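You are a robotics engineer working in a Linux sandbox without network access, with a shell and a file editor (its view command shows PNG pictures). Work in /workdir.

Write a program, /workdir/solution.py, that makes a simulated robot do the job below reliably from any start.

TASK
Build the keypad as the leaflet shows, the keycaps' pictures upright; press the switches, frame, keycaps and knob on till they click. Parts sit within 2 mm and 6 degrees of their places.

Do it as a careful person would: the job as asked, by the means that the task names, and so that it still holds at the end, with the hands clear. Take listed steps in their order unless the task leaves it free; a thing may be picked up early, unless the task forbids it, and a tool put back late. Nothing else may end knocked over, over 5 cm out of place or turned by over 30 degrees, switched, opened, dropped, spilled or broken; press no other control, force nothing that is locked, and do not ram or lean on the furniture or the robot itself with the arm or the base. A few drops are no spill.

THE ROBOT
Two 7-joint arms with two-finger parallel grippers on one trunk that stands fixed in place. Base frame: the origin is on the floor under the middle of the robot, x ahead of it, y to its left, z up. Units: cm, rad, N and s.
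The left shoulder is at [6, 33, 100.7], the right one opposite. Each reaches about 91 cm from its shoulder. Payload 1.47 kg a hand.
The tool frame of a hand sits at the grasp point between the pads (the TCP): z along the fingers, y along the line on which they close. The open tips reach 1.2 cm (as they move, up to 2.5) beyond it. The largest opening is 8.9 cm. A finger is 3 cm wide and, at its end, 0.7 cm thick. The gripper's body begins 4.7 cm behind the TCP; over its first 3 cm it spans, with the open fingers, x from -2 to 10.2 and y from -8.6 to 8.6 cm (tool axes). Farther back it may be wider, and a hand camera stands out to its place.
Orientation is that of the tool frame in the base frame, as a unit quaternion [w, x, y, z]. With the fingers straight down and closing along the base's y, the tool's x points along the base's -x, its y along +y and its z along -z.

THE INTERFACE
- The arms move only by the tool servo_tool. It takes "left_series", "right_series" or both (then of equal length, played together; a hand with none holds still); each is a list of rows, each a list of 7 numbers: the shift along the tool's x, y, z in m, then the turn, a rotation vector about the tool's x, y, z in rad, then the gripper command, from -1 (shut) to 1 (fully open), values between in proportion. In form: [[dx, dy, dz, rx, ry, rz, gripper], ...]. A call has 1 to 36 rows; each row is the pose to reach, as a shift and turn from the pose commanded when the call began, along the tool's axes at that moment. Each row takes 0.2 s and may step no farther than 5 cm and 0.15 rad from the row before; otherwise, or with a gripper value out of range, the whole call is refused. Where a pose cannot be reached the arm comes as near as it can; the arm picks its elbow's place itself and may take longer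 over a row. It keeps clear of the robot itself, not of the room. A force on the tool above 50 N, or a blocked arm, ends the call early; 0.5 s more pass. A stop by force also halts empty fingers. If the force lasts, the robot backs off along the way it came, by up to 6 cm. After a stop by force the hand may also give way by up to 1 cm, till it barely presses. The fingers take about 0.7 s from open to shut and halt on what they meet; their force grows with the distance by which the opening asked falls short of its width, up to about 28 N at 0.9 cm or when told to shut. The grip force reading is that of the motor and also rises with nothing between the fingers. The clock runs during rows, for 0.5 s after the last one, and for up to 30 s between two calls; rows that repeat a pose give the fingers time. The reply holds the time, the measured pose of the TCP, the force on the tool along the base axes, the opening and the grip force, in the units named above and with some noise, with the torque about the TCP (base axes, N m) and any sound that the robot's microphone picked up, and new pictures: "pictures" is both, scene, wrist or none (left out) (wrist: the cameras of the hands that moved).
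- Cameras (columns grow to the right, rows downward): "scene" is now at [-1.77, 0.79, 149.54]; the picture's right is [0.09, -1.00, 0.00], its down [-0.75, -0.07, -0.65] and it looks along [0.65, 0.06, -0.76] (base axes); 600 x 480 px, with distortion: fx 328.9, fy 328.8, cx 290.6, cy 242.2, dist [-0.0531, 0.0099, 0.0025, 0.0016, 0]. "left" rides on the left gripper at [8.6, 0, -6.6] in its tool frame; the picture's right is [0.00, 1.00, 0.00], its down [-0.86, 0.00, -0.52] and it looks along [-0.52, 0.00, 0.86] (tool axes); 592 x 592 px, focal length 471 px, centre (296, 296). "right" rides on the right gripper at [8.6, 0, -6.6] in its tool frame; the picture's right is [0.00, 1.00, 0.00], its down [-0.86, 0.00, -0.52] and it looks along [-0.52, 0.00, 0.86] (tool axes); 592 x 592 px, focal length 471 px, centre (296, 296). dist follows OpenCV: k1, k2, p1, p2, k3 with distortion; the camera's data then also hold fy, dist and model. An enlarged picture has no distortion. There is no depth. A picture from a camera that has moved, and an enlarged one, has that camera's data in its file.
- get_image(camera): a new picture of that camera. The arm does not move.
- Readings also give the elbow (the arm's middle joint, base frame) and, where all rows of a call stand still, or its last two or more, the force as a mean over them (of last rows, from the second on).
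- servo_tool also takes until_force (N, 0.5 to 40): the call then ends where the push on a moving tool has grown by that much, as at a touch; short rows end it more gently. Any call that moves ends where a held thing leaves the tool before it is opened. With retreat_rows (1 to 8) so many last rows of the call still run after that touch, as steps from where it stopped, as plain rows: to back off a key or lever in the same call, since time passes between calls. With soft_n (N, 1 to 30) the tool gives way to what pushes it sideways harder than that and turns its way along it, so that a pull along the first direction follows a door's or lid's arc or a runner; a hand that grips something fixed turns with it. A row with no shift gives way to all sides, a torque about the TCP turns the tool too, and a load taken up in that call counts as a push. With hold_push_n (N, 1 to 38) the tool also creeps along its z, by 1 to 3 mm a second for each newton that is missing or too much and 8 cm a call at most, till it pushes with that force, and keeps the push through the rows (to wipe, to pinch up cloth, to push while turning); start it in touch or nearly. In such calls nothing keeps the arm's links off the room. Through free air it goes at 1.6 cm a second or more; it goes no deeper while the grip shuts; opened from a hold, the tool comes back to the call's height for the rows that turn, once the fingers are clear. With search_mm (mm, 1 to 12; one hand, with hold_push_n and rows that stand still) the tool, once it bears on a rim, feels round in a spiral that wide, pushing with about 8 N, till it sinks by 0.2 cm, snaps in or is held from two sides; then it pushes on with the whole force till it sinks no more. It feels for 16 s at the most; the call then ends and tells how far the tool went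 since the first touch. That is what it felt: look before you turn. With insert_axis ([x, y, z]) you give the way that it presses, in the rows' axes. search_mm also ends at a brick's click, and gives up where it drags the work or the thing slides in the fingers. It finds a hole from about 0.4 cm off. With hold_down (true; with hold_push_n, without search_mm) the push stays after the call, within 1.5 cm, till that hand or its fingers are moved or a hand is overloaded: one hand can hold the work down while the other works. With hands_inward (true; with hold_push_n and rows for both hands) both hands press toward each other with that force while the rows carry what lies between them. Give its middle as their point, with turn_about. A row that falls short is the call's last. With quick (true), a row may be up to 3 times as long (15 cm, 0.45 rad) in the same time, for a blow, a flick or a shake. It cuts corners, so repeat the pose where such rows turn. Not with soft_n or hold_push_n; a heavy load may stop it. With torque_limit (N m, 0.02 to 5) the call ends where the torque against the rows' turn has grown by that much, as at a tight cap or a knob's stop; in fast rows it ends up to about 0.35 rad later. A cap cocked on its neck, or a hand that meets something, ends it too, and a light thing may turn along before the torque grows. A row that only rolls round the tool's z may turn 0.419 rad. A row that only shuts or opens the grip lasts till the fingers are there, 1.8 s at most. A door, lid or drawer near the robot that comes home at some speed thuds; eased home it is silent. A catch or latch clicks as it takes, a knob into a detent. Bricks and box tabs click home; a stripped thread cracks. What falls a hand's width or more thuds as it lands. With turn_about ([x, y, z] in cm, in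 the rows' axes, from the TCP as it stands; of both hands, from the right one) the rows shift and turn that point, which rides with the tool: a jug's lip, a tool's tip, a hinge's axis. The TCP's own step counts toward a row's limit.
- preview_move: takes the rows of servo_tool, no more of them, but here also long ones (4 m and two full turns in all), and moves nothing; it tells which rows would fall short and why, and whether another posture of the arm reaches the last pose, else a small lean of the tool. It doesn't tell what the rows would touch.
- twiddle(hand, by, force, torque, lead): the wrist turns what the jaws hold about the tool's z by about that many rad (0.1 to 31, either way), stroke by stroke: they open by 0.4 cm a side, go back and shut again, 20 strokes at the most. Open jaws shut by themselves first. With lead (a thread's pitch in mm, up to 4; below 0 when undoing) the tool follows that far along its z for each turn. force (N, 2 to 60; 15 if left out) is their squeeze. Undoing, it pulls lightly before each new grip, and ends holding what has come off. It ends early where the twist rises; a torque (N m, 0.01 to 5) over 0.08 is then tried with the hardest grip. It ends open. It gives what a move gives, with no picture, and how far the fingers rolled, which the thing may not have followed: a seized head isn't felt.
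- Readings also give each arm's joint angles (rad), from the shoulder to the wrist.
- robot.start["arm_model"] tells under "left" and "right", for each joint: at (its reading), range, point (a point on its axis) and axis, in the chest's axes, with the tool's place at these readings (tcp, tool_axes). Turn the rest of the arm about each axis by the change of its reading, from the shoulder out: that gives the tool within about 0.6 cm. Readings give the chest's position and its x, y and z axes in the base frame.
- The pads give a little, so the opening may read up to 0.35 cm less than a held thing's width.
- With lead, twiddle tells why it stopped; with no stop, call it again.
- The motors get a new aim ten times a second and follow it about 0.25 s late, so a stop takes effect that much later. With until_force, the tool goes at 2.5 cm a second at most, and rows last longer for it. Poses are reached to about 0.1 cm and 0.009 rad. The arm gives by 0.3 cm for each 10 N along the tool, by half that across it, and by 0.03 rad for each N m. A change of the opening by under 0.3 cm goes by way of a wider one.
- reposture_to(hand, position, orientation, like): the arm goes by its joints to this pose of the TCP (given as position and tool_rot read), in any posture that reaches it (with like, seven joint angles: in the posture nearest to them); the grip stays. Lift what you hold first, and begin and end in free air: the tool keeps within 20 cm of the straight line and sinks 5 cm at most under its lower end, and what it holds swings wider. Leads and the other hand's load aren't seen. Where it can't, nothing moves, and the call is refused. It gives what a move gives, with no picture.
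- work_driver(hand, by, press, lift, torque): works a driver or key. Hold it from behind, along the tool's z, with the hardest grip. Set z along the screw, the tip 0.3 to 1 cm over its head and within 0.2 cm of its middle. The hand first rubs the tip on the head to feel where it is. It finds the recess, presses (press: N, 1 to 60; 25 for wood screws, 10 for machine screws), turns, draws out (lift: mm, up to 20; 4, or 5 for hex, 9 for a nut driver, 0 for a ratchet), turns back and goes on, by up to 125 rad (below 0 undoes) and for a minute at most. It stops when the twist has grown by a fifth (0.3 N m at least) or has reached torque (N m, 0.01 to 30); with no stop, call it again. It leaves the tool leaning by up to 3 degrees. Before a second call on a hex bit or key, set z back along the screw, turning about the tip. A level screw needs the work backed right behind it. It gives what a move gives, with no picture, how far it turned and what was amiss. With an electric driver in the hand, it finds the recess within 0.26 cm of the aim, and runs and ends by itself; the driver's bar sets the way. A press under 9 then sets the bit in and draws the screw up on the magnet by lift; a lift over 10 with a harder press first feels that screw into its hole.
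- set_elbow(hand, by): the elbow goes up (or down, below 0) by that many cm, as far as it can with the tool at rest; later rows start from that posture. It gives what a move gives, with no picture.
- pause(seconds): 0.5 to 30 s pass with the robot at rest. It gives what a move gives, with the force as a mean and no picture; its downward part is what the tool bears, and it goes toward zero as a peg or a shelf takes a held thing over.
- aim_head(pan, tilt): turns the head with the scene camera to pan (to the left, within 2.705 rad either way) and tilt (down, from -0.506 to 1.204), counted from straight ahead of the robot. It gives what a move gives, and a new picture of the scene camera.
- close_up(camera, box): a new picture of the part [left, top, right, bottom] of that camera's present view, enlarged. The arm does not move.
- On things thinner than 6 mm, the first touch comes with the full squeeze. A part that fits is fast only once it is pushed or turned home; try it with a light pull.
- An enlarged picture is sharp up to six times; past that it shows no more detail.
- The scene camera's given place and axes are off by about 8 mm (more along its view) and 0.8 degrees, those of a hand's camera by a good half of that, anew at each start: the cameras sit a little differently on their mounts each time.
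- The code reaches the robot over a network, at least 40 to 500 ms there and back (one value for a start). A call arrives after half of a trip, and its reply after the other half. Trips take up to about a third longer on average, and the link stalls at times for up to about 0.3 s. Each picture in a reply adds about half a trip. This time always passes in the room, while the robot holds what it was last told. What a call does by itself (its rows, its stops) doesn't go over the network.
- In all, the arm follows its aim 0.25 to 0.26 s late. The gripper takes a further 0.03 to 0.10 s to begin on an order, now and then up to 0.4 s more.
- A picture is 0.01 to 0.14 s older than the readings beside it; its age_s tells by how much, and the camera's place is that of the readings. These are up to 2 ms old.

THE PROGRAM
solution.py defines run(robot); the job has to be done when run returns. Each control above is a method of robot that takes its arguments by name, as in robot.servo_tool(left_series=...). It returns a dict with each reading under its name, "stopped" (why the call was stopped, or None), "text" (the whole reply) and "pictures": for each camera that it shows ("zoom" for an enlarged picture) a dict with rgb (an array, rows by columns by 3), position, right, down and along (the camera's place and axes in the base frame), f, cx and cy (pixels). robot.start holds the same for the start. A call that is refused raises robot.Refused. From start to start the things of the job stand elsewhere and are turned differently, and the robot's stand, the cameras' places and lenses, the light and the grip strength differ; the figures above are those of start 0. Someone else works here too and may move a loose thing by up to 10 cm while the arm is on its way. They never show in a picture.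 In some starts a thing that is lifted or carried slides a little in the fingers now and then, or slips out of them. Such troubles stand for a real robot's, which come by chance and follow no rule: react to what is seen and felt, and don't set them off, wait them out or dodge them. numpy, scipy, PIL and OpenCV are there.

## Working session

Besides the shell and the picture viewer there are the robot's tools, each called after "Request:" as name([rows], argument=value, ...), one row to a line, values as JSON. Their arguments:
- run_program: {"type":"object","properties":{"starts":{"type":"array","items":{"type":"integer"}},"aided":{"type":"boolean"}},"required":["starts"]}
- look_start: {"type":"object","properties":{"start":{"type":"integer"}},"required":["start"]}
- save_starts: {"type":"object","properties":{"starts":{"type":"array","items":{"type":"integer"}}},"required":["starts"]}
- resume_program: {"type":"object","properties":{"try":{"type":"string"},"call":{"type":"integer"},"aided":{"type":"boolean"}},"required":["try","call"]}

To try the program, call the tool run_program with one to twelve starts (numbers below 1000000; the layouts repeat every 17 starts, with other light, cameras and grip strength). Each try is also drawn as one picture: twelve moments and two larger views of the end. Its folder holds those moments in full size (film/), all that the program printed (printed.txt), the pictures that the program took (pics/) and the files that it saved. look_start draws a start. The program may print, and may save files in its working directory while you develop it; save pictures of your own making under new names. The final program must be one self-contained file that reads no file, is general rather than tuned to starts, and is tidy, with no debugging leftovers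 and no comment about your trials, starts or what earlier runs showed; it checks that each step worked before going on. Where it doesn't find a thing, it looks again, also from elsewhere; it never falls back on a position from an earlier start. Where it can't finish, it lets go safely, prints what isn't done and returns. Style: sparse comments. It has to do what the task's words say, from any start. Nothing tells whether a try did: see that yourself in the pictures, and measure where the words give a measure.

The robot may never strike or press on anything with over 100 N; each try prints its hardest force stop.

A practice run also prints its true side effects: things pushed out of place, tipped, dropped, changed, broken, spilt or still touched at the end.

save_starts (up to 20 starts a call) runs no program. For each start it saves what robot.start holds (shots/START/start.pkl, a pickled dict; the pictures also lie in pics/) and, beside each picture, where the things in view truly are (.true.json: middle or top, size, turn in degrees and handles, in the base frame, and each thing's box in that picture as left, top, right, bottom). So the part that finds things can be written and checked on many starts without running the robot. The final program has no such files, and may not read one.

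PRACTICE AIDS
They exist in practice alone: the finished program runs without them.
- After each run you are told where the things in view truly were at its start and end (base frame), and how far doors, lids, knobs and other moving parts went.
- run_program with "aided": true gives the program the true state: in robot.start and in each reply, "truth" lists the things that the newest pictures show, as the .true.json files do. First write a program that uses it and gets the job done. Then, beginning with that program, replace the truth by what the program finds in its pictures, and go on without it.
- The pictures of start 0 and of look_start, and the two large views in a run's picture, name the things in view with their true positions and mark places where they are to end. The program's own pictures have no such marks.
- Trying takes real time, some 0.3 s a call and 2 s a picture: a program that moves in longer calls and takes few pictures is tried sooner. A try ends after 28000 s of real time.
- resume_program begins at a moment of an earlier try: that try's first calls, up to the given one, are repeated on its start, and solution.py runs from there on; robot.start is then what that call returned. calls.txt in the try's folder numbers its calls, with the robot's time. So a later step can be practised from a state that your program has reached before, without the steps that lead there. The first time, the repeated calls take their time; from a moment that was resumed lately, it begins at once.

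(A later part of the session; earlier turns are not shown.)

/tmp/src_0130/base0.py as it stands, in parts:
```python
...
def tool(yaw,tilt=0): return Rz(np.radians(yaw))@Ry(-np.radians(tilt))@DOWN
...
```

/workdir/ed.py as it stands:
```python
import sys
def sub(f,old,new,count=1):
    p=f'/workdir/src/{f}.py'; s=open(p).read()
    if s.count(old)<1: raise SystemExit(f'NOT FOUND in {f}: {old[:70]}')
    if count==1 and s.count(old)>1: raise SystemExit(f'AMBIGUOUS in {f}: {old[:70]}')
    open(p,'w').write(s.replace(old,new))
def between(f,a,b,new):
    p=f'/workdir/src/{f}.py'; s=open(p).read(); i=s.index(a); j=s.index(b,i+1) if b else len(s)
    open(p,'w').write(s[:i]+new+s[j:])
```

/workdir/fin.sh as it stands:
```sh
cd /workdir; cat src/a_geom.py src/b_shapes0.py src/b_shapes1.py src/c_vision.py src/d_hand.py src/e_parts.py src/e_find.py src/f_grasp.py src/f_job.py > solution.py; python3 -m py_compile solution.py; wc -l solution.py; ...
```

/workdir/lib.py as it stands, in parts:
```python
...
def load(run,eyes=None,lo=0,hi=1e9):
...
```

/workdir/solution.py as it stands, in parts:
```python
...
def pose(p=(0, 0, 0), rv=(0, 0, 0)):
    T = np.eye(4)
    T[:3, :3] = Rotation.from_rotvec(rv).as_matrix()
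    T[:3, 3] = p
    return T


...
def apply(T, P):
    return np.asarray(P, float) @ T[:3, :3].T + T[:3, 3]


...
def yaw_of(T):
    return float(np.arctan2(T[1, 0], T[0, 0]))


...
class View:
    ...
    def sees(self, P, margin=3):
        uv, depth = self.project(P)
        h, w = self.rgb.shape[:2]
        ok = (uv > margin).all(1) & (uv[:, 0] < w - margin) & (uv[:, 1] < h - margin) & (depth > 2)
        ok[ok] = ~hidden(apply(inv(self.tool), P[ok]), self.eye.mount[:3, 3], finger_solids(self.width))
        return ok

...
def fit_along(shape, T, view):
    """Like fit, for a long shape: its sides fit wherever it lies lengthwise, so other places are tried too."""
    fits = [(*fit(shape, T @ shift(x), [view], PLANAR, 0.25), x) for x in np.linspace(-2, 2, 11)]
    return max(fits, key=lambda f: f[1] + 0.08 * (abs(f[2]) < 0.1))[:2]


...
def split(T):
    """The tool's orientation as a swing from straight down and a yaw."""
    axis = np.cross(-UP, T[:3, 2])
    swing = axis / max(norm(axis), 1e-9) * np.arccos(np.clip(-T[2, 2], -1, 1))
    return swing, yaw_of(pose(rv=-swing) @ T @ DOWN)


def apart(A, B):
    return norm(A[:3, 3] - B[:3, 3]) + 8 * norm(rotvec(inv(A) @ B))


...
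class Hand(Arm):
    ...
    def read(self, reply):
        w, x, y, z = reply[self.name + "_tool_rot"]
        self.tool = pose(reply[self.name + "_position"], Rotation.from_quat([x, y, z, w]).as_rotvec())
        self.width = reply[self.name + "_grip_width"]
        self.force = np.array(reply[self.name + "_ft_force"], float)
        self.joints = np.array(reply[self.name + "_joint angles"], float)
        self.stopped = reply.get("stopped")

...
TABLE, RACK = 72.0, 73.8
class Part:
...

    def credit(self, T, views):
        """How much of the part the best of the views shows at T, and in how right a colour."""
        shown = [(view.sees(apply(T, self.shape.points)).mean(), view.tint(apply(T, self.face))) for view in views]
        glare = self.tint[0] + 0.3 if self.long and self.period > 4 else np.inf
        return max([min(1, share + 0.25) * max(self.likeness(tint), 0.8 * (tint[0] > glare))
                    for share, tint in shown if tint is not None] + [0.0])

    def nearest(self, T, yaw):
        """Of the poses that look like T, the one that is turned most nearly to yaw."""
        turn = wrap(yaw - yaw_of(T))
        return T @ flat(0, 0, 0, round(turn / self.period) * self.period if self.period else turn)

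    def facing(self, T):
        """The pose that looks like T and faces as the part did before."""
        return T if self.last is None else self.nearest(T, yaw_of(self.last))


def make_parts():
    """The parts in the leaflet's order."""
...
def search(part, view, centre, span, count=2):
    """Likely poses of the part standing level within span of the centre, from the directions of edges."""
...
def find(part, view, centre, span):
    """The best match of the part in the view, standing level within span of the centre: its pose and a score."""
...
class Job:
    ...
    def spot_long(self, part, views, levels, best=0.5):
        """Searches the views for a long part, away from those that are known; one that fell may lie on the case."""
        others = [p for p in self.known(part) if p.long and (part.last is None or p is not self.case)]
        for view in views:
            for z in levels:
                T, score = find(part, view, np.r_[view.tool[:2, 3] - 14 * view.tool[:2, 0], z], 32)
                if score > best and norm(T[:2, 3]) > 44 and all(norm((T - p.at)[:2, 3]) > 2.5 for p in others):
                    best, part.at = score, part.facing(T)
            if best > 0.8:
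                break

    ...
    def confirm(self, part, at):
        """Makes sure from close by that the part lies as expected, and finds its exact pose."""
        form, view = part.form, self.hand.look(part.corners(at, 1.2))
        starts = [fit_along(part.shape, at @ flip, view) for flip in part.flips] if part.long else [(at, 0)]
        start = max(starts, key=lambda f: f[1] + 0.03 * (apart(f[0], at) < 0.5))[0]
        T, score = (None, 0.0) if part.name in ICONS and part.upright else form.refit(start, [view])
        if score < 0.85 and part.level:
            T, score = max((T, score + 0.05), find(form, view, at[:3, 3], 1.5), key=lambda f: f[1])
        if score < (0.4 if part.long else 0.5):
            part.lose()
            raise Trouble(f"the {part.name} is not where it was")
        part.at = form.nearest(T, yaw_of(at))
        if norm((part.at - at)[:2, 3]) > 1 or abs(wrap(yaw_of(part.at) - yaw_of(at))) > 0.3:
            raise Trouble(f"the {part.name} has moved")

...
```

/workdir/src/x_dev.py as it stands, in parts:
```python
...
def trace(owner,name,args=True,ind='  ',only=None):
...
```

View /workdir/v/a.png

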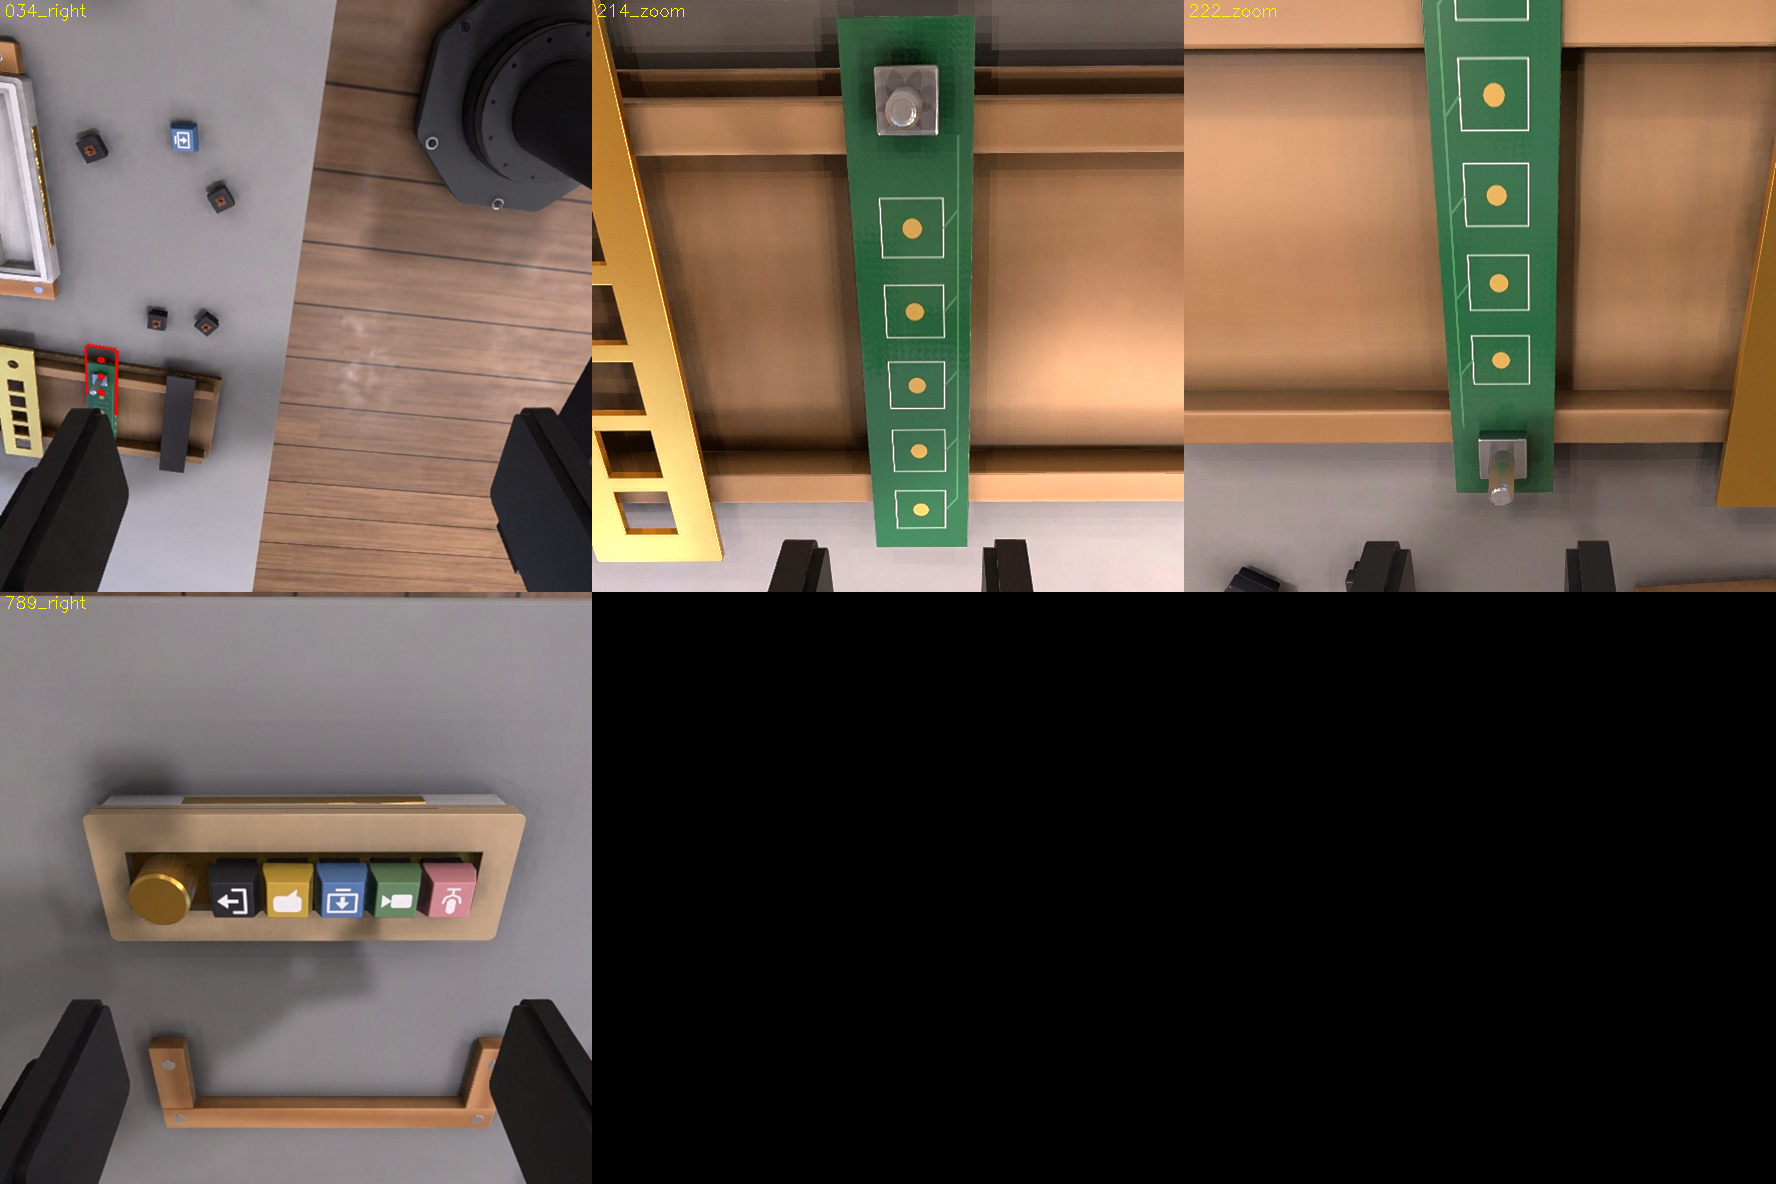

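```bash
cd /workdir && export OMP_NUM_THREADS=1 && cp solution.py /tmp/solution_041.py && python3 - <<'E'
from ed import *
sub('e_parts','''    def credit(self, T, views):''','''    def align(self, T, view):
        """The pose of a long part near T that fits best, either way round and wherever it lies lengthwise."""
        fits = [fit_along(self.shape, T @ flip, view) for flip in self.flips]
        return max(fits, key=lambda f: f[1] + 0.03 * (apart(f[0], T) < 0.5))[0]

    def credit(self, T, views):''')
sub('f_job','''        starts = [fit_along(part.shape, at @ flip, view) for flip in part.flips] if part.long else [(at, 0)]
        start = max(starts, key=lambda f: f[1] + 0.03 * (apart(f[0], at) < 0.5))[0]
''','''        start = part.align(at, view) if part.long else at
''')
sub('f_job','''best, part.at = score, part.facing(T)
''','''best, part.at = score, part.facing(part.align(T, view))
''')
E
cat > /tmp/p5.py <<'E'
import sys,re,os; sys.path.insert(0,'/workdir')
from lib import *
P=make_parts(); parts={'pad':P[1],'plate':P[3],'board':P[2],'frame':P[9],'case':P[0]}
tot=[0,0,0]; ts=[]
for d in sorted(glob.glob('/workdir/runs/03[019]_*')):
    run=os.path.basename(d); txt=open(d+'/trace.txt').read(); V=load(run,lo=0,hi=40)
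    views=[v for v in V.values() if v.hand=='right' and abs(v.tool[2,3]-100)<1][:8]
    for name,part in parts.items():
        m=re.search(r'confirm (\d+) %s \[(.*?)\]rv\[(.*?)\] -> None'%name,txt)
        if not m: continue
        ref=pose(np.array(m[2].split(),float),np.radians(np.array(m[3].split(),float)))
        z=TABLE if name=='case' else RACK
        best=0.5; got=None
        for v in (views if name=='case' else views[::-1]):
            if not v.sees(apply(ref,part.shape.points)).any(): continue
            T,s=find(part,v,np.r_[v.tool[:2,3]-14*v.tool[:2,0],z],32)
            if s>best: best,got=s,(T,v)
            if best>0.8: break
        if got is None: continue
        t=time.time(); A=part.align(*got); ts.append(time.time()-t)
        e=[apart(part.nearest(S,yaw_of(ref)),ref) for S in (got[0],A)]
        tot[0]+=1; tot[1]+=e[0]>0.7; tot[2]+=e[1]>0.7
        if max(e)>0.7: print(run,name,round(best,2),np.round(e,2),flush=True)
print(tot,np.mean(ts))
E
timeout 570 python3 /tmp/p5.py
```

```text
030_start214 frame 0.62 [29.1 29.1]
030_start215 plate 0.59 [1.74 0.27]
030_start218 board 0.89 [0.93 0.93]
031_start306 case 0.86 [1.06 1.06]
031_start320 board 0.71 [1.08 0.16]
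039_start488 frame 0.69 [28.54 28.36]
039_start515 plate 0.53 [1.88 0.01]
[161, np.int64(7), np.int64(4)] 0.5639966230214752
```

```bash
cd /workdir && for r in 030_start214 039_start488; do echo "== $r"; grep -E "frame" runs/$r/trace.txt | cut -c1-150 | head -30; cat runs/$r/printed.txt | cut -c1-120; done; echo; grep -E "board" runs/030_start218/trace.txt | cut -c1-150 | head -8; grep -E "case" runs/031_start306/trace.txt | cut -c1-150 | head -12
```

```text
== 030_start214
    find 41 frame [52.21  8.73 73.8 ] 32 -> ([69.12 -6.1  73.8 ]rv[ 0.   0.  89.2],0.406)
    find 41 frame [44.87  6.58 73.8 ] 32 -> ([41.04 29.68 73.8 ]rv[ 0.   0.  -0.3],0.479)
    find 41 frame [38.84 -1.72 73.8 ] 32 -> ([41.11  5.88 73.8 ]rv[ 0.   0.  -0.4],0.421)
    find 41 frame [ 39.97 -11.89  73.8 ] 32 -> ([30.24 -7.48 73.8 ]rv[0.  0.  6.4],0.316)
    find 41 frame [ 47.76 -18.53  73.8 ] 32 -> ([68.57 -6.96 73.8 ]rv[ 0.   0.  89.6],0.289)
    find 41 frame [ 57.99 -18.06  73.8 ] 32 -> ([68.5  -6.13 73.8 ]rv[ 0.   0.  89.8],0.442)
    find 41 frame [ 65.18 -10.85  73.8 ] 32 -> ([69.66 -6.15 73.8 ]rv[ 0.   0.  90.1],0.687)
    find 41 frame [65.53 -0.67 73.8 ] 32 -> ([69.56 -6.54 73.8 ]rv[ 0.   0.  89.6],0.622)
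   frame None
== cp 62 t 128.9 g frame
    find 73 frame [67.52 15.75 72.  ] 32 -> ([81.52 21.77 72.  ]rv[ 0.   0.  92.3],0.532)
    find 73 frame [67.52 15.75 73.8 ] 32 -> ([79.54 20.33 73.8 ]rv[ 0.   0.  92.6],0.938)
    find 73 frame [67.52 15.75 73.  ] 32 -> ([80.46 20.55 73.  ]rv[ 0.   0.  92.7],0.819)
  study 81 frame [79.54 20.33 73.8 ] -> None
  locate 81 frame -> None
== cp 395 t 706.5 install frame
    find 400 frame [79.54 20.37 73.8 ] 1.500 -> ([79.42 20.43 73.8 ]rv[ 0.   0.  92.4],0.844)
  confirm 400 frame [79.54 20.37 73.8 ]rv[  0.    0.  -87.5] -> None
  take 403 frame 0.450 L [79.54 20.37 73.8 ]rv[  0.    0.  -87.5] G(w1.45,l0.20) -> None
== cp 411 t 735.4 install frame
    find 415 frame [66.29 19.89 73.8 ] 1.500 -> ([66.13 19.91 73.8 ]rv[ 0.   0.  92.4],0.829)
  confirm 415 frame [66.29 19.89 73.8 ]rv[ -0.    0.  -87.5] -> None
  take 418 frame 0.036 L [66.29 19.89 73.8 ]rv[ -0.    0.  -87.5] G(w5.39,l0.00) -> None
    truth case(0.0,-0.0,z0.0-1.7,y0,t0) pad(0.1,-0.0,z0.5-0.7,y1,t0) board(0.0,-0.0,z0.7-3.0,y1,t0) plate(-0.0,0.1,z1.4-1.7,y0,t0) switch(0.6,0.0,z1.2
    truth case(-0.0,-0.1,z0.0-1.7,y0,t0) pad(-0.0,-0.1,z0.5-0.7,y1,t0) board(-0.0,-0.0,z0.7-3.0,y0,t0) plate(-0.0,-0.0,z1.4-1.7,y0,t0) switch(0.6,-0.1
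The keypad is built.
calls 616 cpu 88
== 039_start488
    find 45 frame [54.11  6.44 73.8 ] 32 -> ([68.62 -0.96 73.8 ]rv[ 0.   0.  90.2],0.396)
    find 45 frame [46.78  4.66 73.8 ] 32 -> ([41.17 28.4  73.8 ]rv[0.  0.  0.1],0.397)
    find 45 frame [40.28 -3.39 73.8 ] 32 -> ([41.13 10.4  73.8 ]rv[0.  0.  0.3],0.332)
    find 45 frame [ 40.97 -13.6   73.8 ] 32 -> ([30.69  4.99 73.8 ]rv[  0.    0.  168.6],0.341)
    find 45 frame [ 48.33 -20.54  73.8 ] 32 -> ([ 40.92 -18.58  73.8 ]rv[0.  0.  0.2],0.217)
    find 45 frame [ 58.7  -20.55  73.8 ] 32 -> ([68.55 -1.29 73.8 ]rv[ 0.   0.  89.8],0.520)
    find 45 frame [ 66.2  -13.71  73.8 ] 32 -> ([68.96 -0.73 73.8 ]rv[ 0.   0.  89.8],0.472)
    find 45 frame [67.09 -3.65 73.8 ] 32 -> ([68.4  -2.22 73.8 ]rv[ 0.   0.  90.2],0.657)
   frame None
== cp 80 t 225.6 g frame
    find 92 frame [66.88 16.67 72.  ] 32 -> ([83.31 25.05 72.  ]rv[ 0.   0.  90.5],0.534)
    find 92 frame [66.88 16.67 73.8 ] 32 -> ([81.09 24.32 73.8 ]rv[ 0.   0.  90.3],0.985)
    find 92 frame [66.88 16.67 73.  ] 32 -> ([82.07 24.64 73.  ]rv[ 0.   0.  90.3],0.860)
  study 101 frame [81.09 24.32 73.8 ] -> None
  locate 101 frame -> None
== cp 430 t 976.3 install frame
  confirm 435 frame [81.08 24.39 73.8 ]rv[  0.    0.  -89.8] -> None
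  take 438 frame 0.600 L [81.08 24.39 73.8 ]rv[  0.    0.  -89.8] G(w1.45,l0.30) -> None
== cp 446 t 1011.8 install frame
    find 451 frame [67.82 24.31 73.8 ] 1.500 -> ([67.84 24.36 73.8 ]rv[ 0.   0.  89.8],0.838)
  confirm 451 frame [67.82 24.31 73.8 ]rv[  0.    0.  -89.8] -> None
  take 454 frame 0.051 L [67.82 24.31 73.8 ]rv[  0.    0.  -89.8] G(w5.39,l0.00) -> None
the switch has moved
The keypad is built.
calls 626 cpu 140

    find 46 board [48.78 12.16 73.8 ] 32 -> ([63.56 27.71 73.8 ]rv[  -0.    -0.  -107.5],0.809)
   board [63.56 27.71 73.8 ]rv[  -0.    -0.  -107.5]
== cp 136 t 284.0 install board
    find 140 board [63.56 27.71 73.8 ] 1.500 -> ([63.22 26.74 73.8 ]rv[  -0.    -0.  -107.4],0.671)
  confirm 140 board [63.56 27.71 73.8 ]rv[  -0.    -0.  -107.5] -> None
  take 143 board 4.675 L [63.56 27.71 73.8 ]rv[  -0.    -0.  -107.5] G(w1.21,l0.00) -> None
  bed 307 TROUBLE the board does not lie flat in its place
== cp 310 t 623.8 g board
    find 26 case [ 70.28 -11.39  72.  ] 32 -> ([62.66  7.05 72.  ]rv[  0.    0.  123.2],0.883)
   case [62.72  7.62 72.  ]rv[  0.    0.  -56.9]
== cp 66 t 119.6 choose_site case
== cp 88 t 155.1 place_case case
  confirm 91 case [62.73  7.62 72.  ]rv[  0.    0.  -56.5] -> None
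  take 96 case 0.000 L [62.73  7.62 72.  ]rv[  0.    0.  -56.5] G(w1.25,l0.00) -> None
```

```bash
cd /workdir && sh fin.sh && diff /tmp/solution_041.py solution.py; python3 -m pyflakes solution.py 2>&1 | head; grep -n -i -E "truth|open\(|pickle|start [0-9]|debug|todo" solution.py
```

```text
1999 solution.py
1acd875b008e6bd2f91ead5354131db5  solution.py
835a836,840
>     def align(self, T, view):
>         """The pose of a long part near T that fits best, either way round and wherever it lies lengthwise."""
>         fits = [fit_along(self.shape, T @ flip, view) for flip in self.flips]
>         return max(fits, key=lambda f: f[1] + 0.03 * (apart(f[0], T) < 0.5))[0]
> 
1370c1375
<                     best, part.at = score, part.facing(T)
---
>                     best, part.at = score, part.facing(part.align(T, view))
1552,1553c1557
<         starts = [fit_along(part.shape, at @ flip, view) for flip in part.flips] if part.long else [(at, 0)]
<         start = max(starts, key=lambda f: f[1] + 0.03 * (apart(f[0], at) < 0.5))[0]
---
>         start = part.align(at, view) if part.long else at
python3.13: No module named pyflakes
```

Request:
run_program(starts=[647,648,650,651,652,654,655,657,658,659,661,662], aided=false)

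```text
start 647: the program ran to its end; ended at 1401 s after 658 calls; force stops 0; side effects: none; picture: runs/042_start647/film.png
truly, at the start (base frame, cm): keypad case middle [70.0, -6.0, 72.9], turned -90.0 degrees; damping pad middle [57.4, 18.1, 73.9], turned -88.0 degrees; circuit board middle [64.4, 18.3, 74.9], turned -88.0 degrees; brass plate middle [71.9, 18.5, 73.9], turned -88.0 degrees; key switch middle [75.6, -22.5, 72.8], turned 84.0 degrees; keycap middle [69.5, -18.6, 72.6], turned -81.0 degrees; key switch middle [52.2, -24.0, 72.8], turned -151.0 degrees; keycap middle [78.7, -7.6, 72.6], turned -5.0 degrees; key switch middle [72.0, -33.7, 72.8], turned 66.0 degrees; keycap middle [64.3, -1.2, 72.6], turned 79.0 degrees; key switch middle [52.1, -9.9, 72.8], turned -57.0 degrees; keycap middle [56.5, -8.4, 72.6], turned -51.0 degrees; key switch middle [63.3, -33.8, 72.8], turned 120.0 degrees; keycap middle [59.5, -4.6, 72.6], turned 95.0 degrees; top frame middle [80.7, 18.7, 74.2], turned -88.0 degrees; volume knob middle [81.0, 1.6, 72.9], turned 109.0 degrees
truly, at the end (base frame, cm): keypad case middle [55.0, 2.5, 72.9], turned -100.0 degrees; circuit board middle [55.0, 2.4, 73.9], turned -100.0 degrees; brass plate middle [55.0, 2.5, 73.6], turned -100.0 degrees; key switch middle [55.3, 3.8, 74.0], turned 81.0 degrees; keycap middle [55.9, 7.5, 75.0], turned -100.0 degrees; key switch middle [55.6, 5.7, 74.0], turned -101.0 degrees; keycap middle [55.6, 5.7, 75.0], turned -99.0 degrees; key switch middle [54.6, 0.0, 74.0], turned 80.0 degrees; keycap middle [55.3, 3.8, 75.0], turned -100.0 degrees; key switch middle [55.9, 7.5, 74.1], turned -101.0 degrees; keycap middle [54.9, 1.9, 75.0], turned -101.0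 degrees; key switch middle [54.9, 1.9, 74.0], turned 170.0 degrees; keycap middle [54.6, 0.0, 75.0], turned -100.0 degrees; top frame middle [55.0, 2.5, 73.9], turned -100.0 degrees; volume knob middle [54.2, -2.6, 74.8], turned 99.0 degrees; parts rest middle [69.4, 18.4, 72.9], turned -88.0 degrees
The keypad is built.

start 648: the program ran to its end; ended at 1226 s after 668 calls; force stops 0; side effects: none; picture: runs/042_start648/film.png
truly, at the start (base frame, cm): keypad case middle [57.4, 12.5, 72.9], turned 177.0 degrees; damping pad middle [53.9, 24.3, 73.9], turned -90.0 degrees; circuit board middle [60.9, 24.4, 74.9], turned -90.0 degrees; brass plate middle [68.4, 24.4, 73.9], turned -90.0 degrees; key switch middle [76.0, -12.2, 72.8], turned 53.0 degrees; keycap middle [62.1, -7.3, 72.6], turned -102.0 degrees; key switch middle [73.7, -23.8, 72.8], turned 1.0 degrees; keycap middle [68.8, 0.9, 72.6], turned -8.0 degrees; key switch middle [68.3, 8.0, 72.8], turned 81.0 degrees; keycap middle [78.0, -5.9, 72.6], turned -4.0 degrees; key switch middle [52.0, 1.4, 72.8], turned -107.0 degrees; keycap middle [68.5, -8.8, 72.6], turned 46.0 degrees; key switch middle [52.5, -15.1, 72.8], turned -80.0 degrees; keycap middle [58.8, 2.4, 72.6], turned 144.0 degrees; top frame middle [77.2, 24.5, 74.2], turned -90.0 degrees; volume knob middle [59.0, -11.7, 72.9], turned -144.0 degrees
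truly, at the end (base frame, cm): keypad case middle [58.7, 4.2, 72.9], turned -65.0 degrees; circuit board middle [58.7, 4.2, 73.9], turned -65.0 degrees; brass plate middle [58.8, 4.2, 73.6], turned -65.0 degrees; key switch middle [58.2, 5.4, 74.0], turned 115.0 degrees; keycap middle [56.6, 8.8, 75.0], turned -65.0 degrees; key switch middle [59.8, 1.9, 74.0], turned 25.0 degrees; keycap middle [57.4, 7.1, 75.0], turned -65.0 degrees; key switch middle [56.6, 8.8, 74.0], turned 116.0 degrees; keycap middle [58.2, 5.4, 75.0], turned -65.0 degrees; key switch middle [59.0, 3.6, 74.0], turned -157.0 degrees; keycap middle [59.0, 3.6, 75.0], turned -65.0 degrees; key switch middle [57.4, 7.1, 74.0], turned -64.0 degrees; keycap middle [59.8, 1.9, 75.0], turned -65.0 degrees; top frame middle [58.7, 4.2, 73.9], turned -65.0 degrees; volume knob middle [60.9, -0.4, 74.8], turned -149.0 degrees; parts rest middle [65.9, 24.4, 72.9], turned -90.0 degrees
the chat cannot be set down there
The keypad is built.

start 650: the program ran to its end; ended at 1263 s after 699 calls; force stops 0; side effects: none; picture: runs/042_start650/film.png
truly, at the start (base frame, cm): keypad case middle [70.0, -6.0, 72.9], turned -90.0 degrees; damping pad middle [57.0, 15.1, 73.9], turned -68.0 degrees; circuit board middle [63.5, 17.7, 74.9], turned -68.0 degrees; brass plate middle [70.4, 20.6, 73.9], turned -68.0 degrees; key switch middle [61.5, 2.7, 72.8], turned -108.0 degrees; keycap middle [54.9, -38.4, 72.6], turned 164.0 degrees; key switch middle [53.9, 4.9, 72.8], turned -68.0 degrees; keycap middle [74.1, -36.3, 72.6], turned -175.0 degrees; key switch middle [62.2, -9.7, 72.8], turned -57.0 degrees; keycap middle [64.3, -27.9, 72.6], turned -124.0 degrees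; key switch middle [76.2, -21.3, 72.8], turned -125.0 degrees; keycap middle [76.0, -28.0, 72.6], turned 7.0 degrees; key switch middle [79.9, -0.4, 72.8], turned 55.0 degrees; keycap middle [63.8, -4.2, 72.6], turned -32.0 degrees; top frame middle [78.5, 23.9, 74.2], turned -68.0 degrees; volume knob middle [53.4, -16.9, 72.9], turned -18.0 degrees
truly, at the end (base frame, cm): keypad case middle [55.1, -5.7, 72.9], turned -89.0 degrees; circuit board middle [55.2, -5.7, 73.9], turned -88.0 degrees; brass plate middle [55.2, -5.7, 73.6], turned -89.0 degrees; key switch middle [55.1, -2.5, 74.0], turned -87.0 degrees; keycap middle [55.1, -0.6, 75.0], turned -89.0 degrees; key switch middle [55.2, -6.3, 74.0], turned 91.0 degrees; keycap middle [55.1, -2.5, 75.0], turned -89.0 degrees; key switch middle [55.1, -0.6, 74.0], turned 2.0 degrees; keycap middle [55.2, -4.4, 75.0], turned -89.0 degrees; key switch middle [55.3, -8.2, 74.0], turned -179.0 degrees; keycap middle [55.2, -6.3, 75.0], turned -88.0 degrees; key switch middle [55.2, -4.4, 74.0], turned 93.0 degrees; keycap middle [55.3, -8.2, 75.0], turned -88.0 degrees; top frame middle [55.1, -5.7, 73.9], turned -88.0 degrees; volume knob middle [55.3, -10.8, 74.8], turned -16.0 degrees; parts rest middle [68.1, 19.6, 72.9], turned -68.0 degrees
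the switch is not where it was
the right hand did not get through (stopped in row 9 (right hand): the held thing left the tool; the commanded pose is now the measured one)
the right hand did not get through (stopped in row 1 (right hand): the held thing left the tool; the commanded pose is now the measured one)
The keypad is built.

start 651: the program ran to its end; ended at 2273 s after 1002 calls; force stops 0; side effects: none; picture: runs/042_start651/film.png
truly, at the start (base frame, cm): keypad case middle [70.0, 4.0, 72.9], turned -90.0 degrees; damping pad middle [57.7, 26.1, 73.9], turned -95.0 degrees; circuit board middle [64.6, 25.5, 74.9], turned -95.0 degrees; brass plate middle [72.1, 24.9, 73.9], turned -95.0 degrees; key switch middle [55.2, 14.5, 72.8], turned 50.0 degrees; keycap middle [67.9, -18.0, 72.6], turned -59.0 degrees; key switch middle [63.6, 0.6, 72.8], turned -155.0 degrees; keycap middle [81.0, -3.5, 72.6], turned -82.0 degrees; key switch middle [59.4, 14.6, 72.8], turned -6.0 degrees; keycap middle [57.3, -0.9, 72.6], turned 94.0 degrees; key switch middle [54.5, 3.2, 72.8], turned -57.0 degrees; keycap middle [82.4, -21.5, 72.6], turned 54.0 degrees; key switch middle [65.1, -23.7, 72.8], turned -28.0 degrees; keycap middle [81.8, 11.5, 72.6], turned 144.0 degrees; top frame middle [80.9, 24.2, 74.2], turned -95.0 degrees; volume knob middle [56.9, -18.0, 72.9], turned -128.0 degrees
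truly, at the end (base frame, cm): keypad case middle [58.8, 0.8, 72.9], turned -94.0 degrees; circuit board middle [58.9, 0.9, 73.9], turned -94.0 degrees; brass plate middle [58.8, 0.8, 73.6], turned -94.0 degrees; keycap middle [59.2, 5.9, 75.0], turned -94.0 degrees; keycap middle [59.1, 4.0, 75.0], turned -94.0 degrees; key switch middle [58.7, -1.7, 74.0], turned 85.0 degrees; keycap middle [58.9, 2.1, 75.0], turned -94.0 degrees; keycap middle [58.8, 0.2, 75.0], turned -93.0 degrees; keycap middle [58.7, -1.7, 75.0], turned -94.0 degrees; top frame middle [58.8, 0.8, 73.9], turned -94.0 degrees; volume knob middle [58.5, -4.2, 74.8], turned 3.0 degrees; parts rest middle [69.6, 25.1, 72.9], turned -95.0 degrees
the left hand did not get through (stopped in row 14 (left hand): the held thing left the tool; the commanded pose is now the measured one)
the left hand did not arrive (stopped in row 3 (left hand): the held thing left the tool; the commanded pose is now the measured one)
the switch has moved
the left hand did not arrive (stopped in row 6 (left hand): the held thing left the tool; the commanded pose is now the measured one)
the microphone has slid in the fingers
the right hand did not arrive (stopped in row 1 (right hand): the held thing left the tool; the commanded pose is now the measured one)
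The keypad is built.

start 652: the program ran to its end; ended at 1326 s after 647 calls; force stops 0; side effects: none; picture: runs/042_start652/film.png
truly, at the start (base frame, cm): keypad case middle [66.9, 2.1, 72.9], turned -114.0 degrees; damping pad middle [57.3, 25.5, 73.9], turned -102.0 degrees; circuit board middle [64.2, 24.1, 74.9], turned -102.0 degrees; brass plate middle [71.5, 22.5, 73.9], turned -102.0 degrees; key switch middle [55.5, 9.4, 72.8], turned 136.0 degrees; keycap middle [81.0, -5.1, 72.6], turned -133.0 degrees; key switch middle [58.2, -7.1, 72.8], turned -37.0 degrees; keycap middle [56.4, -14.4, 72.6], turned 102.0 degrees; key switch middle [85.8, 0.2, 72.8], turned 105.0 degrees; keycap middle [73.7, -29.9, 72.6], turned 40.0 degrees; key switch middle [76.8, 2.2, 72.8], turned -108.0 degrees; keycap middle [53.7, -6.2, 72.6], turned -145.0 degrees; key switch middle [66.0, -23.1, 72.8], turned 171.0 degrees; keycap middle [73.4, -23.3, 72.6], turned 31.0 degrees; top frame middle [80.1, 20.7, 74.2], turned -102.0 degrees; volume knob middle [57.3, -21.9, 72.9], turned 46.0 degrees
truly, at the end (base frame, cm): keypad case middle [59.2, 3.3, 72.9], turned -65.0 degrees; circuit board middle [59.2, 3.4, 73.9], turned -64.0 degrees; brass plate middle [59.2, 3.4, 73.6], turned -65.0 degrees; key switch middle [57.0, 8.0, 74.0], turned 114.0 degrees; keycap middle [57.0, 8.0, 75.0], turned -65.0 degrees; key switch middle [57.8, 6.3, 74.0], turned -155.0 degrees; keycap middle [57.8, 6.3, 75.0], turned -64.0 degrees; key switch middle [59.4, 2.8, 74.0], turned 115.0 degrees; keycap middle [58.6, 4.5, 75.0], turned -65.0 degrees; key switch middle [60.3, 1.1, 74.0], turned -156.0 degrees; keycap middle [59.4, 2.8,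 75.0], turned -64.0 degrees; key switch middle [58.6, 4.5, 74.0], turned -156.0 degrees; keycap middle [60.3, 1.1, 75.0], turned -65.0 degrees; top frame middle [59.2, 3.3, 73.9], turned -64.0 degrees; volume knob middle [61.4, -1.2, 74.8], turned 71.0 degrees; parts rest middle [69.1, 23.0, 72.9], turned -102.0 degrees
The keypad is built.

start 654: the program ran to its end; ended at 1454 s after 715 calls; force stops 0; side effects: none; picture: runs/042_start654/film.png
truly, at the start (base frame, cm): keypad case middle [58.8, 7.8, 72.9], turned 87.0 degrees; damping pad middle [56.1, 24.4, 73.9], turned -81.0 degrees; circuit board middle [63.0, 25.4, 74.9], turned -81.0 degrees; brass plate middle [70.4, 26.6, 73.9], turned -81.0 degrees; key switch middle [81.6, 4.4, 72.8], turned -108.0 degrees; keycap middle [74.8, -22.4, 72.6], turned 155.0 degrees; key switch middle [65.3, -13.8, 72.8], turned 125.0 degrees; keycap middle [80.5, 12.9, 72.6], turned -128.0 degrees; key switch middle [82.8, -14.0, 72.8], turned 79.0 degrees; keycap middle [62.8, -21.4, 72.6], turned 89.0 degrees; key switch middle [68.7, 1.6, 72.8], turned -98.0 degrees; keycap middle [64.3, -7.4, 72.6], turned 140.0 degrees; key switch middle [64.7, -30.8, 72.8], turned 20.0 degrees; keycap middle [59.6, -11.1, 72.6], turned -14.0 degrees; top frame middle [79.1, 27.9, 74.2], turned -81.0 degrees; volume knob middle [56.8, -4.0, 72.9], turned 68.0 degrees
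truly, at the end (base frame, cm): keypad case middle [60.1, 3.5, 72.9], turned -68.0 degrees; circuit board middle [60.1, 3.6, 73.9], turned -68.0 degrees; brass plate middle [60.1, 3.5, 73.6], turned -68.0 degrees; key switch middle [61.0, 1.1, 74.0], turned -70.0 degrees; keycap middle [58.2, 8.2, 75.0], turned -69.0 degrees; key switch middle [60.3, 2.9, 74.0], turned 112.0 degrees; keycap middle [58.9, 6.4, 75.0], turned -68.0 degrees; key switch middle [58.9, 6.4, 74.0], turned 111.0 degrees; keycap middle [59.6, 4.7, 75.0], turned -68.0 degrees; key switch middle [58.2, 8.2, 74.0], turned 20.0 degrees; key switch middle [59.6, 4.7, 74.0], turned 22.0 degrees; keycap middle [61.1, 1.1, 75.0], turned -69.0 degrees; top frame middle [60.1, 3.5, 73.9], turned -68.0 degrees; volume knob middle [62.0, -1.1, 74.8], turned 150.0 degrees; parts rest middle [67.9, 26.2, 72.9], turned -81.0 degrees
the switch is not where it was
the switch has slid in the fingers
The keypad is built.

start 655: the program ran to its end; ended at 1632 s after 860 calls; force stops 0; side effects: none; picture: runs/042_start655/film.png
truly, at the start (base frame, cm): keypad case middle [70.0, 4.0, 72.9], turned -90.0 degrees; damping pad middle [55.3, 23.8, 73.9], turned -76.0 degrees; circuit board middle [62.1, 25.5, 74.9], turned -76.0 degrees; brass plate middle [69.3, 27.4, 73.9], turned -76.0 degrees; key switch middle [61.5, -15.5, 72.8], turned -71.0 degrees; keycap middle [50.3, 7.9, 72.6], turned 60.0 degrees; key switch middle [77.3, -11.5, 72.8], turned -154.0 degrees; keycap middle [58.4, 8.8, 72.6], turned -74.0 degrees; key switch middle [60.2, -2.7, 72.8], turned -21.0 degrees; keycap middle [62.0, -31.1, 72.6], turned -26.0 degrees; key switch middle [60.5, -10.0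, 72.8], turned -107.0 degrees; keycap middle [68.0, -35.4, 72.6], turned 171.0 degrees; key switch middle [68.2, -21.6, 72.8], turned -103.0 degrees; keycap middle [57.6, -25.4, 72.6], turned -159.0 degrees; top frame middle [77.9, 29.6, 74.2], turned -76.0 degrees; volume knob middle [83.3, -24.5, 72.9], turned 174.0 degrees
truly, at the end (base frame, cm): keypad case middle [53.6, -3.1, 72.9], turned -85.0 degrees; circuit board middle [53.7, -3.1, 73.9], turned -84.0 degrees; brass plate middle [53.7, -3.0, 73.6], turned -85.0 degrees; key switch middle [53.7, -3.7, 74.0], turned -85.0 degrees; keycap middle [53.2, 2.0, 75.0], turned -85.0 degrees; key switch middle [53.4, 0.1, 74.0], turned -172.0 degrees; keycap middle [53.4, 0.1, 75.0], turned -84.0 degrees; key switch middle [53.9, -5.5, 74.0], turned -86.0 degrees; keycap middle [53.6, -1.8, 75.0], turned -85.0 degrees; key switch middle [53.2, 2.0, 74.0], turned -172.0 degrees; keycap middle [53.7, -3.6, 75.0], turned -86.0 degrees; key switch middle [53.6, -1.8, 74.0], turned -84.0 degrees; keycap middle [53.9, -5.5, 75.0], turned -85.0 degrees; top frame middle [53.6, -3.1, 73.9], turned -84.0 degrees; volume knob middle [54.2, -8.1, 74.8], turned -151.0 degrees; parts rest middle [66.9, 26.8, 72.9], turned -76.0 degrees
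the left hand did not arrive (stopped in row 3 (left hand): the held thing left the tool; the commanded pose is now the measured one)
the left hand did not get through (stopped in row 7 (left hand): the held thing left the tool; the commanded pose is now the measured one)
the right hand did not get through (stopped in row 11 (right hand): the held thing left the tool; the commanded pose is now the measured one)
The keypad is built.

start 657: the program ran to its end; ended at 1268 s after 672 calls; force stops 0; side effects: none; picture: runs/042_start657/film.png
truly, at the start (base frame, cm): keypad case middle [64.9, 0.9, 72.9], turned 88.0 degrees; damping pad middle [55.9, 29.5, 73.9], turned -114.0 degrees; circuit board middle [62.3, 26.7, 74.9], turned -114.0 degrees; brass plate middle [69.2, 23.6, 73.9], turned -114.0 degrees; key switch middle [82.5, 2.1, 72.8], turned -15.0 degrees; keycap middle [64.2, -22.4, 72.6], turned -156.0 degrees; key switch middle [54.7, -8.7, 72.8], turned 124.0 degrees; keycap middle [71.3, -21.4, 72.6], turned 8.0 degrees; key switch middle [57.7, -25.0, 72.8], turned 81.0 degrees; keycap middle [75.0, -29.5, 72.6], turned -21.0 degrees; key switch middle [75.8, -13.6, 72.8], turned -106.0 degrees; keycap middle [56.4, -15.2, 72.6], turned 125.0 degrees; key switch middle [56.8, 3.9, 72.8], turned 91.0 degrees; keycap middle [76.7, -21.3, 72.6], turned -20.0 degrees; top frame middle [77.3, 20.1, 74.2], turned -114.0 degrees; volume knob middle [49.7, 4.1, 72.9], turned -112.0 degrees
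truly, at the end (base frame, cm): keypad case middle [56.9, 3.1, 72.9], turned -93.0 degrees; circuit board middle [57.0, 3.1, 73.9], turned -93.0 degrees; brass plate middle [56.9, 3.1, 73.6], turned -93.0 degrees; key switch middle [56.9, 2.5, 74.0], turned -2.0 degrees; keycap middle [57.2, 8.2, 75.0], turned -94.0 degrees; key switch middle [56.8, 0.6, 74.0], turned 176.0 degrees; keycap middle [57.1, 6.3, 75.0], turned -94.0 degrees; key switch middle [57.2, 8.2, 74.0], turned 88.0 degrees; keycap middle [57.0, 4.4, 75.0], turned -94.0 degrees; key switch middle [57.1, 6.3, 74.0], turned -93.0 degrees; keycap middle [56.9, 2.5, 75.0], turned -93.0 degrees; key switch middle [57.0, 4.4, 74.0], turned 88.0 degrees; keycap middle [56.8, 0.6, 75.0], turned -93.0 degrees; top frame middle [56.9, 3.1, 73.9], turned -93.0 degrees; volume knob middle [56.7, -1.9, 74.8], turned 155.0 degrees; parts rest middle [66.9, 24.6, 72.9], turned -114.0 degrees
The keypad is built.

start 658: the program ran to its end; ended at 1353 s after 690 calls; force stops 0; side effects: none; picture: runs/042_start658/film.png
truly, at the start (base frame, cm): keypad case middle [70.0, -1.0, 72.9], turned -90.0 degrees; damping pad middle [57.9, 24.3, 73.9], turned -90.0 degrees; circuit board middle [64.9, 24.3, 74.9], turned -90.0 degrees; brass plate middle [72.4, 24.4, 73.9], turned -90.0 degrees; key switch middle [75.6, 3.4, 73.0], turned -64.0 degrees; keycap middle [58.4, -9.8, 72.6], turned -92.0 degrees; key switch middle [70.8, -13.9, 72.8], turned -144.0 degrees; keycap middle [68.8, -23.1, 72.6], turned -50.0 degrees; key switch middle [72.7, -27.3, 72.8], turned 98.0 degrees; keycap middle [62.3, -4.9, 72.6], turned -105.0 degrees; key switch middle [66.3, -14.3, 72.8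], turned -55.0 degrees; keycap middle [57.7, -18.5, 72.6], turned 55.0 degrees; key switch middle [83.0, -9.4, 72.8], turned 4.0 degrees; keycap middle [69.4, -32.9, 72.6], turned 8.0 degrees; top frame middle [81.2, 24.4, 74.2], turned -90.0 degrees; volume knob middle [53.2, -23.3, 72.9], turned -155.0 degrees
truly, at the end (base frame, cm): keypad case middle [56.1, 2.3, 72.9], turned -97.0 degrees; circuit board middle [56.1, 2.3, 73.9], turned -97.0 degrees; brass plate middle [56.1, 2.3, 73.6], turned -97.0 degrees; key switch middle [55.8, -0.2, 74.0], turned -98.0 degrees; keycap middle [56.8, 7.4, 75.0], turned -97.0 degrees; key switch middle [56.3, 3.6, 74.0], turned -97.0 degrees; keycap middle [56.5, 5.5, 75.0], turned -97.0 degrees; key switch middle [56.8, 7.4, 74.0], turned 82.0 degrees; keycap middle [56.3, 3.6, 75.0], turned -97.0 degrees; key switch middle [56.5, 5.5, 74.0], turned -9.0 degrees; keycap middle [56.0, 1.7, 75.0], turned -98.0 degrees; key switch middle [56.0, 1.7, 74.0], turned -9.0 degrees; keycap middle [55.8, -0.2, 75.0], turned -97.0 degrees; top frame middle [56.1, 2.3, 73.9], turned -97.0 degrees; volume knob middle [55.5, -2.7, 74.8], turned -133.0 degrees; parts rest middle [69.9, 24.4, 72.9], turned -90.0 degrees
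the right hand did not arrive (None)
the switch has moved
The keypad is built.

start 659: the program ran to its end; ended at 987 s after 572 calls; force stops 0; side effects: none; picture: runs/042_start659/film.png
truly, at the start (base frame, cm): keypad case middle [55.9, -43.1, 72.9], turned -135.0 degrees; damping pad middle [60.9, -14.9, 73.9], turned -135.0 degrees; circuit board middle [65.9, -19.8, 74.9], turned -135.0 degrees; brass plate middle [71.2, -25.1, 73.9], turned -135.0 degrees; key switch middle [45.6, -67.3, 72.8], turned 96.0 degrees; keycap middle [32.9, -52.1, 72.6], turned -85.0 degrees; keycap middle [50.5, -37.9, 72.6], turned 126.0 degrees; key switch middle [59.9, -66.1, 72.8], turned 12.0 degrees; keycap middle [38.7, -43.3, 72.6], turned 28.0 degrees; key switch middle [42.5, -50.2, 72.8], turned -168.0 degrees; keycap middle [35.9, -49.6, 72.6], turned -52.0 degrees; key switch middle [46.5, -30.2, 72.8], turned -4.0 degrees; keycap middle [58.1, -32.6, 72.6], turned -111.0 degrees; top frame middle [77.5, -31.3, 74.2], turned -135.0 degrees; volume knob middle [50.7, -58.7, 72.9], turned -77.0 degrees; parts rest middle [69.5, -23.3, 72.9], turned -135.0 degrees
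truly, at the end (base frame, cm): keypad case middle [62.0, -54.1, 72.9], turned -117.0 degrees; damping pad middle [62.1, -54.1, 72.6], turned -117.0 degrees; circuit board middle [62.1, -54.1, 73.9], turned -116.0 degrees; brass plate middle [62.1, -54.1, 73.6], turned -117.0 degrees; key switch middle [61.8, -54.6, 74.0], turned 63.0 degrees; keycap middle [64.4, -49.5, 75.0], turned -117.0 degrees; key switch middle [62.7, -52.9, 74.0], turned -27.0 degrees; keycap middle [63.5, -51.2, 75.0], turned -117.0 degrees; key switch middle [60.9, -56.3, 74.0], turned -26.0 degrees; keycap middle [62.7, -52.9, 75.0], turned -117.0 degrees; key switch middle [63.5, -51.2, 74.0], turned -116.0 degrees; keycap middle [61.8, -54.6, 75.0], turned -116.0 degrees; key switch middle [64.4, -49.5, 74.0], turned -117.0 degrees; keycap middle [60.9, -56.3, 75.0], turned -117.0 degrees; top frame middle [62.0, -54.1, 73.9], turned -116.0 degrees; volume knob middle [59.8, -58.6, 74.8], turned -73.0 degrees
the switch is not gripped as it should be
The keypad is built.

start 661: the program ran to its end; ended at 1068 s after 618 calls; force stops 0; side effects: none; picture: runs/042_start661/film.png
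truly, at the start (base frame, cm): keypad case middle [70.0, 4.0, 72.9], turned -90.0 degrees; damping pad middle [56.7, 29.5, 73.9], turned -98.0 degrees; circuit board middle [63.6, 28.6, 74.9], turned -98.0 degrees; brass plate middle [71.0, 27.6, 73.9], turned -98.0 degrees; key switch middle [78.6, 8.2, 72.8], turned 43.0 degrees; keycap middle [58.0, -14.2, 72.6], turned -134.0 degrees; key switch middle [57.5, 9.4, 72.8], turned 65.0 degrees; keycap middle [62.1, -9.9, 72.6], turned 140.0 degrees; key switch middle [63.6, -0.9, 72.8], turned 127.0 degrees; keycap middle [57.4, 0.9, 72.6], turned -57.0 degrees; key switch middle [76.1, -1.9, 72.8], turned -75.0 degrees; keycap middle [69.8, 17.4, 72.6], turned -175.0 degrees; key switch middle [62.6, -19.5, 72.8], turned -104.0 degrees; keycap middle [74.2, -16.1, 72.6], turned -145.0 degrees; top frame middle [79.8, 26.4, 74.2], turned -98.0 degrees; volume knob middle [51.3, -0.8, 72.9], turned -59.0 degrees
truly, at the end (base frame, cm): keypad case middle [57.1, -1.6, 72.9], turned -105.0 degrees; circuit board middle [57.1, -1.6, 73.9], turned -105.0 degrees; brass plate middle [57.1, -1.5, 73.6], turned -105.0 degrees; key switch middle [57.0, -2.1, 74.0], turned -16.0 degrees; keycap middle [58.4, 3.4, 75.0], turned -105.0 degrees; keycap middle [57.9, 1.6, 75.0], turned -105.0 degrees; key switch middle [56.5, -4.0, 74.0], turned 75.0 degrees; keycap middle [57.4, -0.3, 75.0], turned -105.0 degrees; keycap middle [57.0, -2.1, 75.0], turned -105.0 degrees; keycap middle [56.5, -3.9, 75.0], turned -105.0 degrees; top frame middle [57.1, -1.6, 73.9], turned -105.0 degrees; volume knob middle [55.8, -6.4, 74.8], turned 15.0 degrees; parts rest middle [68.5, 27.9, 72.9], turned -98.0 degrees
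The keypad is built.

start 662: the program ran to its end; ended at 961 s after 576 calls; force stops 0; side effects: none; picture: runs/042_start662/film.png
truly, at the start (base frame, cm): keypad case middle [55.9, -43.1, 72.9], turned -135.0 degrees; damping pad middle [63.9, -16.9, 73.9], turned -127.0 degrees; circuit board middle [69.5, -21.1, 74.9], turned -127.0 degrees; brass plate middle [75.5, -25.6, 73.9], turned -127.0 degrees; key switch middle [49.5, -36.0, 72.8], turned 152.0 degrees; keycap middle [51.4, -60.8, 72.6], turned 96.0 degrees; key switch middle [35.6, -49.0, 72.8], turned -27.0 degrees; keycap middle [45.7, -51.0, 72.6], turned -15.0 degrees; key switch middle [37.2, -39.3, 72.8], turned -22.0 degrees; key switch middle [46.5, -43.9, 72.8], turned -126.0 degrees; keycap middle [65.4, -34.4, 72.6], turned 108.0 degrees; key switch middle [37.1, -60.7, 72.8], turned -133.0 degrees; keycap middle [42.3, -36.4, 72.6], turned 154.0 degrees; top frame middle [82.5, -30.9, 74.2], turned -127.0 degrees; volume knob middle [45.2, -33.4, 72.9], turned 113.0 degrees; parts rest middle [73.5, -24.1, 72.9], turned -127.0 degrees
truly, at the end (base frame, cm): keypad case middle [55.4, -35.2, 72.9], turned -105.0 degrees; damping pad middle [55.4, -35.2, 72.6], turned -105.0 degrees; circuit board middle [55.3, -35.3, 73.9], turned -105.0 degrees; brass plate middle [55.4, -35.3, 73.6], turned -105.0 degrees; keycap middle [56.7, -30.3, 75.0], turned -105.0 degrees; key switch middle [54.7, -37.7, 74.0], turned -102.0 degrees; keycap middle [56.2, -32.2, 75.0], turned -106.0 degrees; keycap middle [55.7, -34.0, 75.0], turned -105.0 degrees; keycap middle [55.2, -35.9, 75.0], turned -105.0 degrees; keycap middle [54.7, -37.7, 75.0], turned -105.0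 degrees; top frame middle [55.4, -35.2, 73.9], turned -105.0 degrees; volume knob middle [54.1, -40.2, 74.8], turned 97.0 degrees; parts rest middle [73.5, -24.1, 72.9], turned -127.0 degrees
The keypad is built.
```

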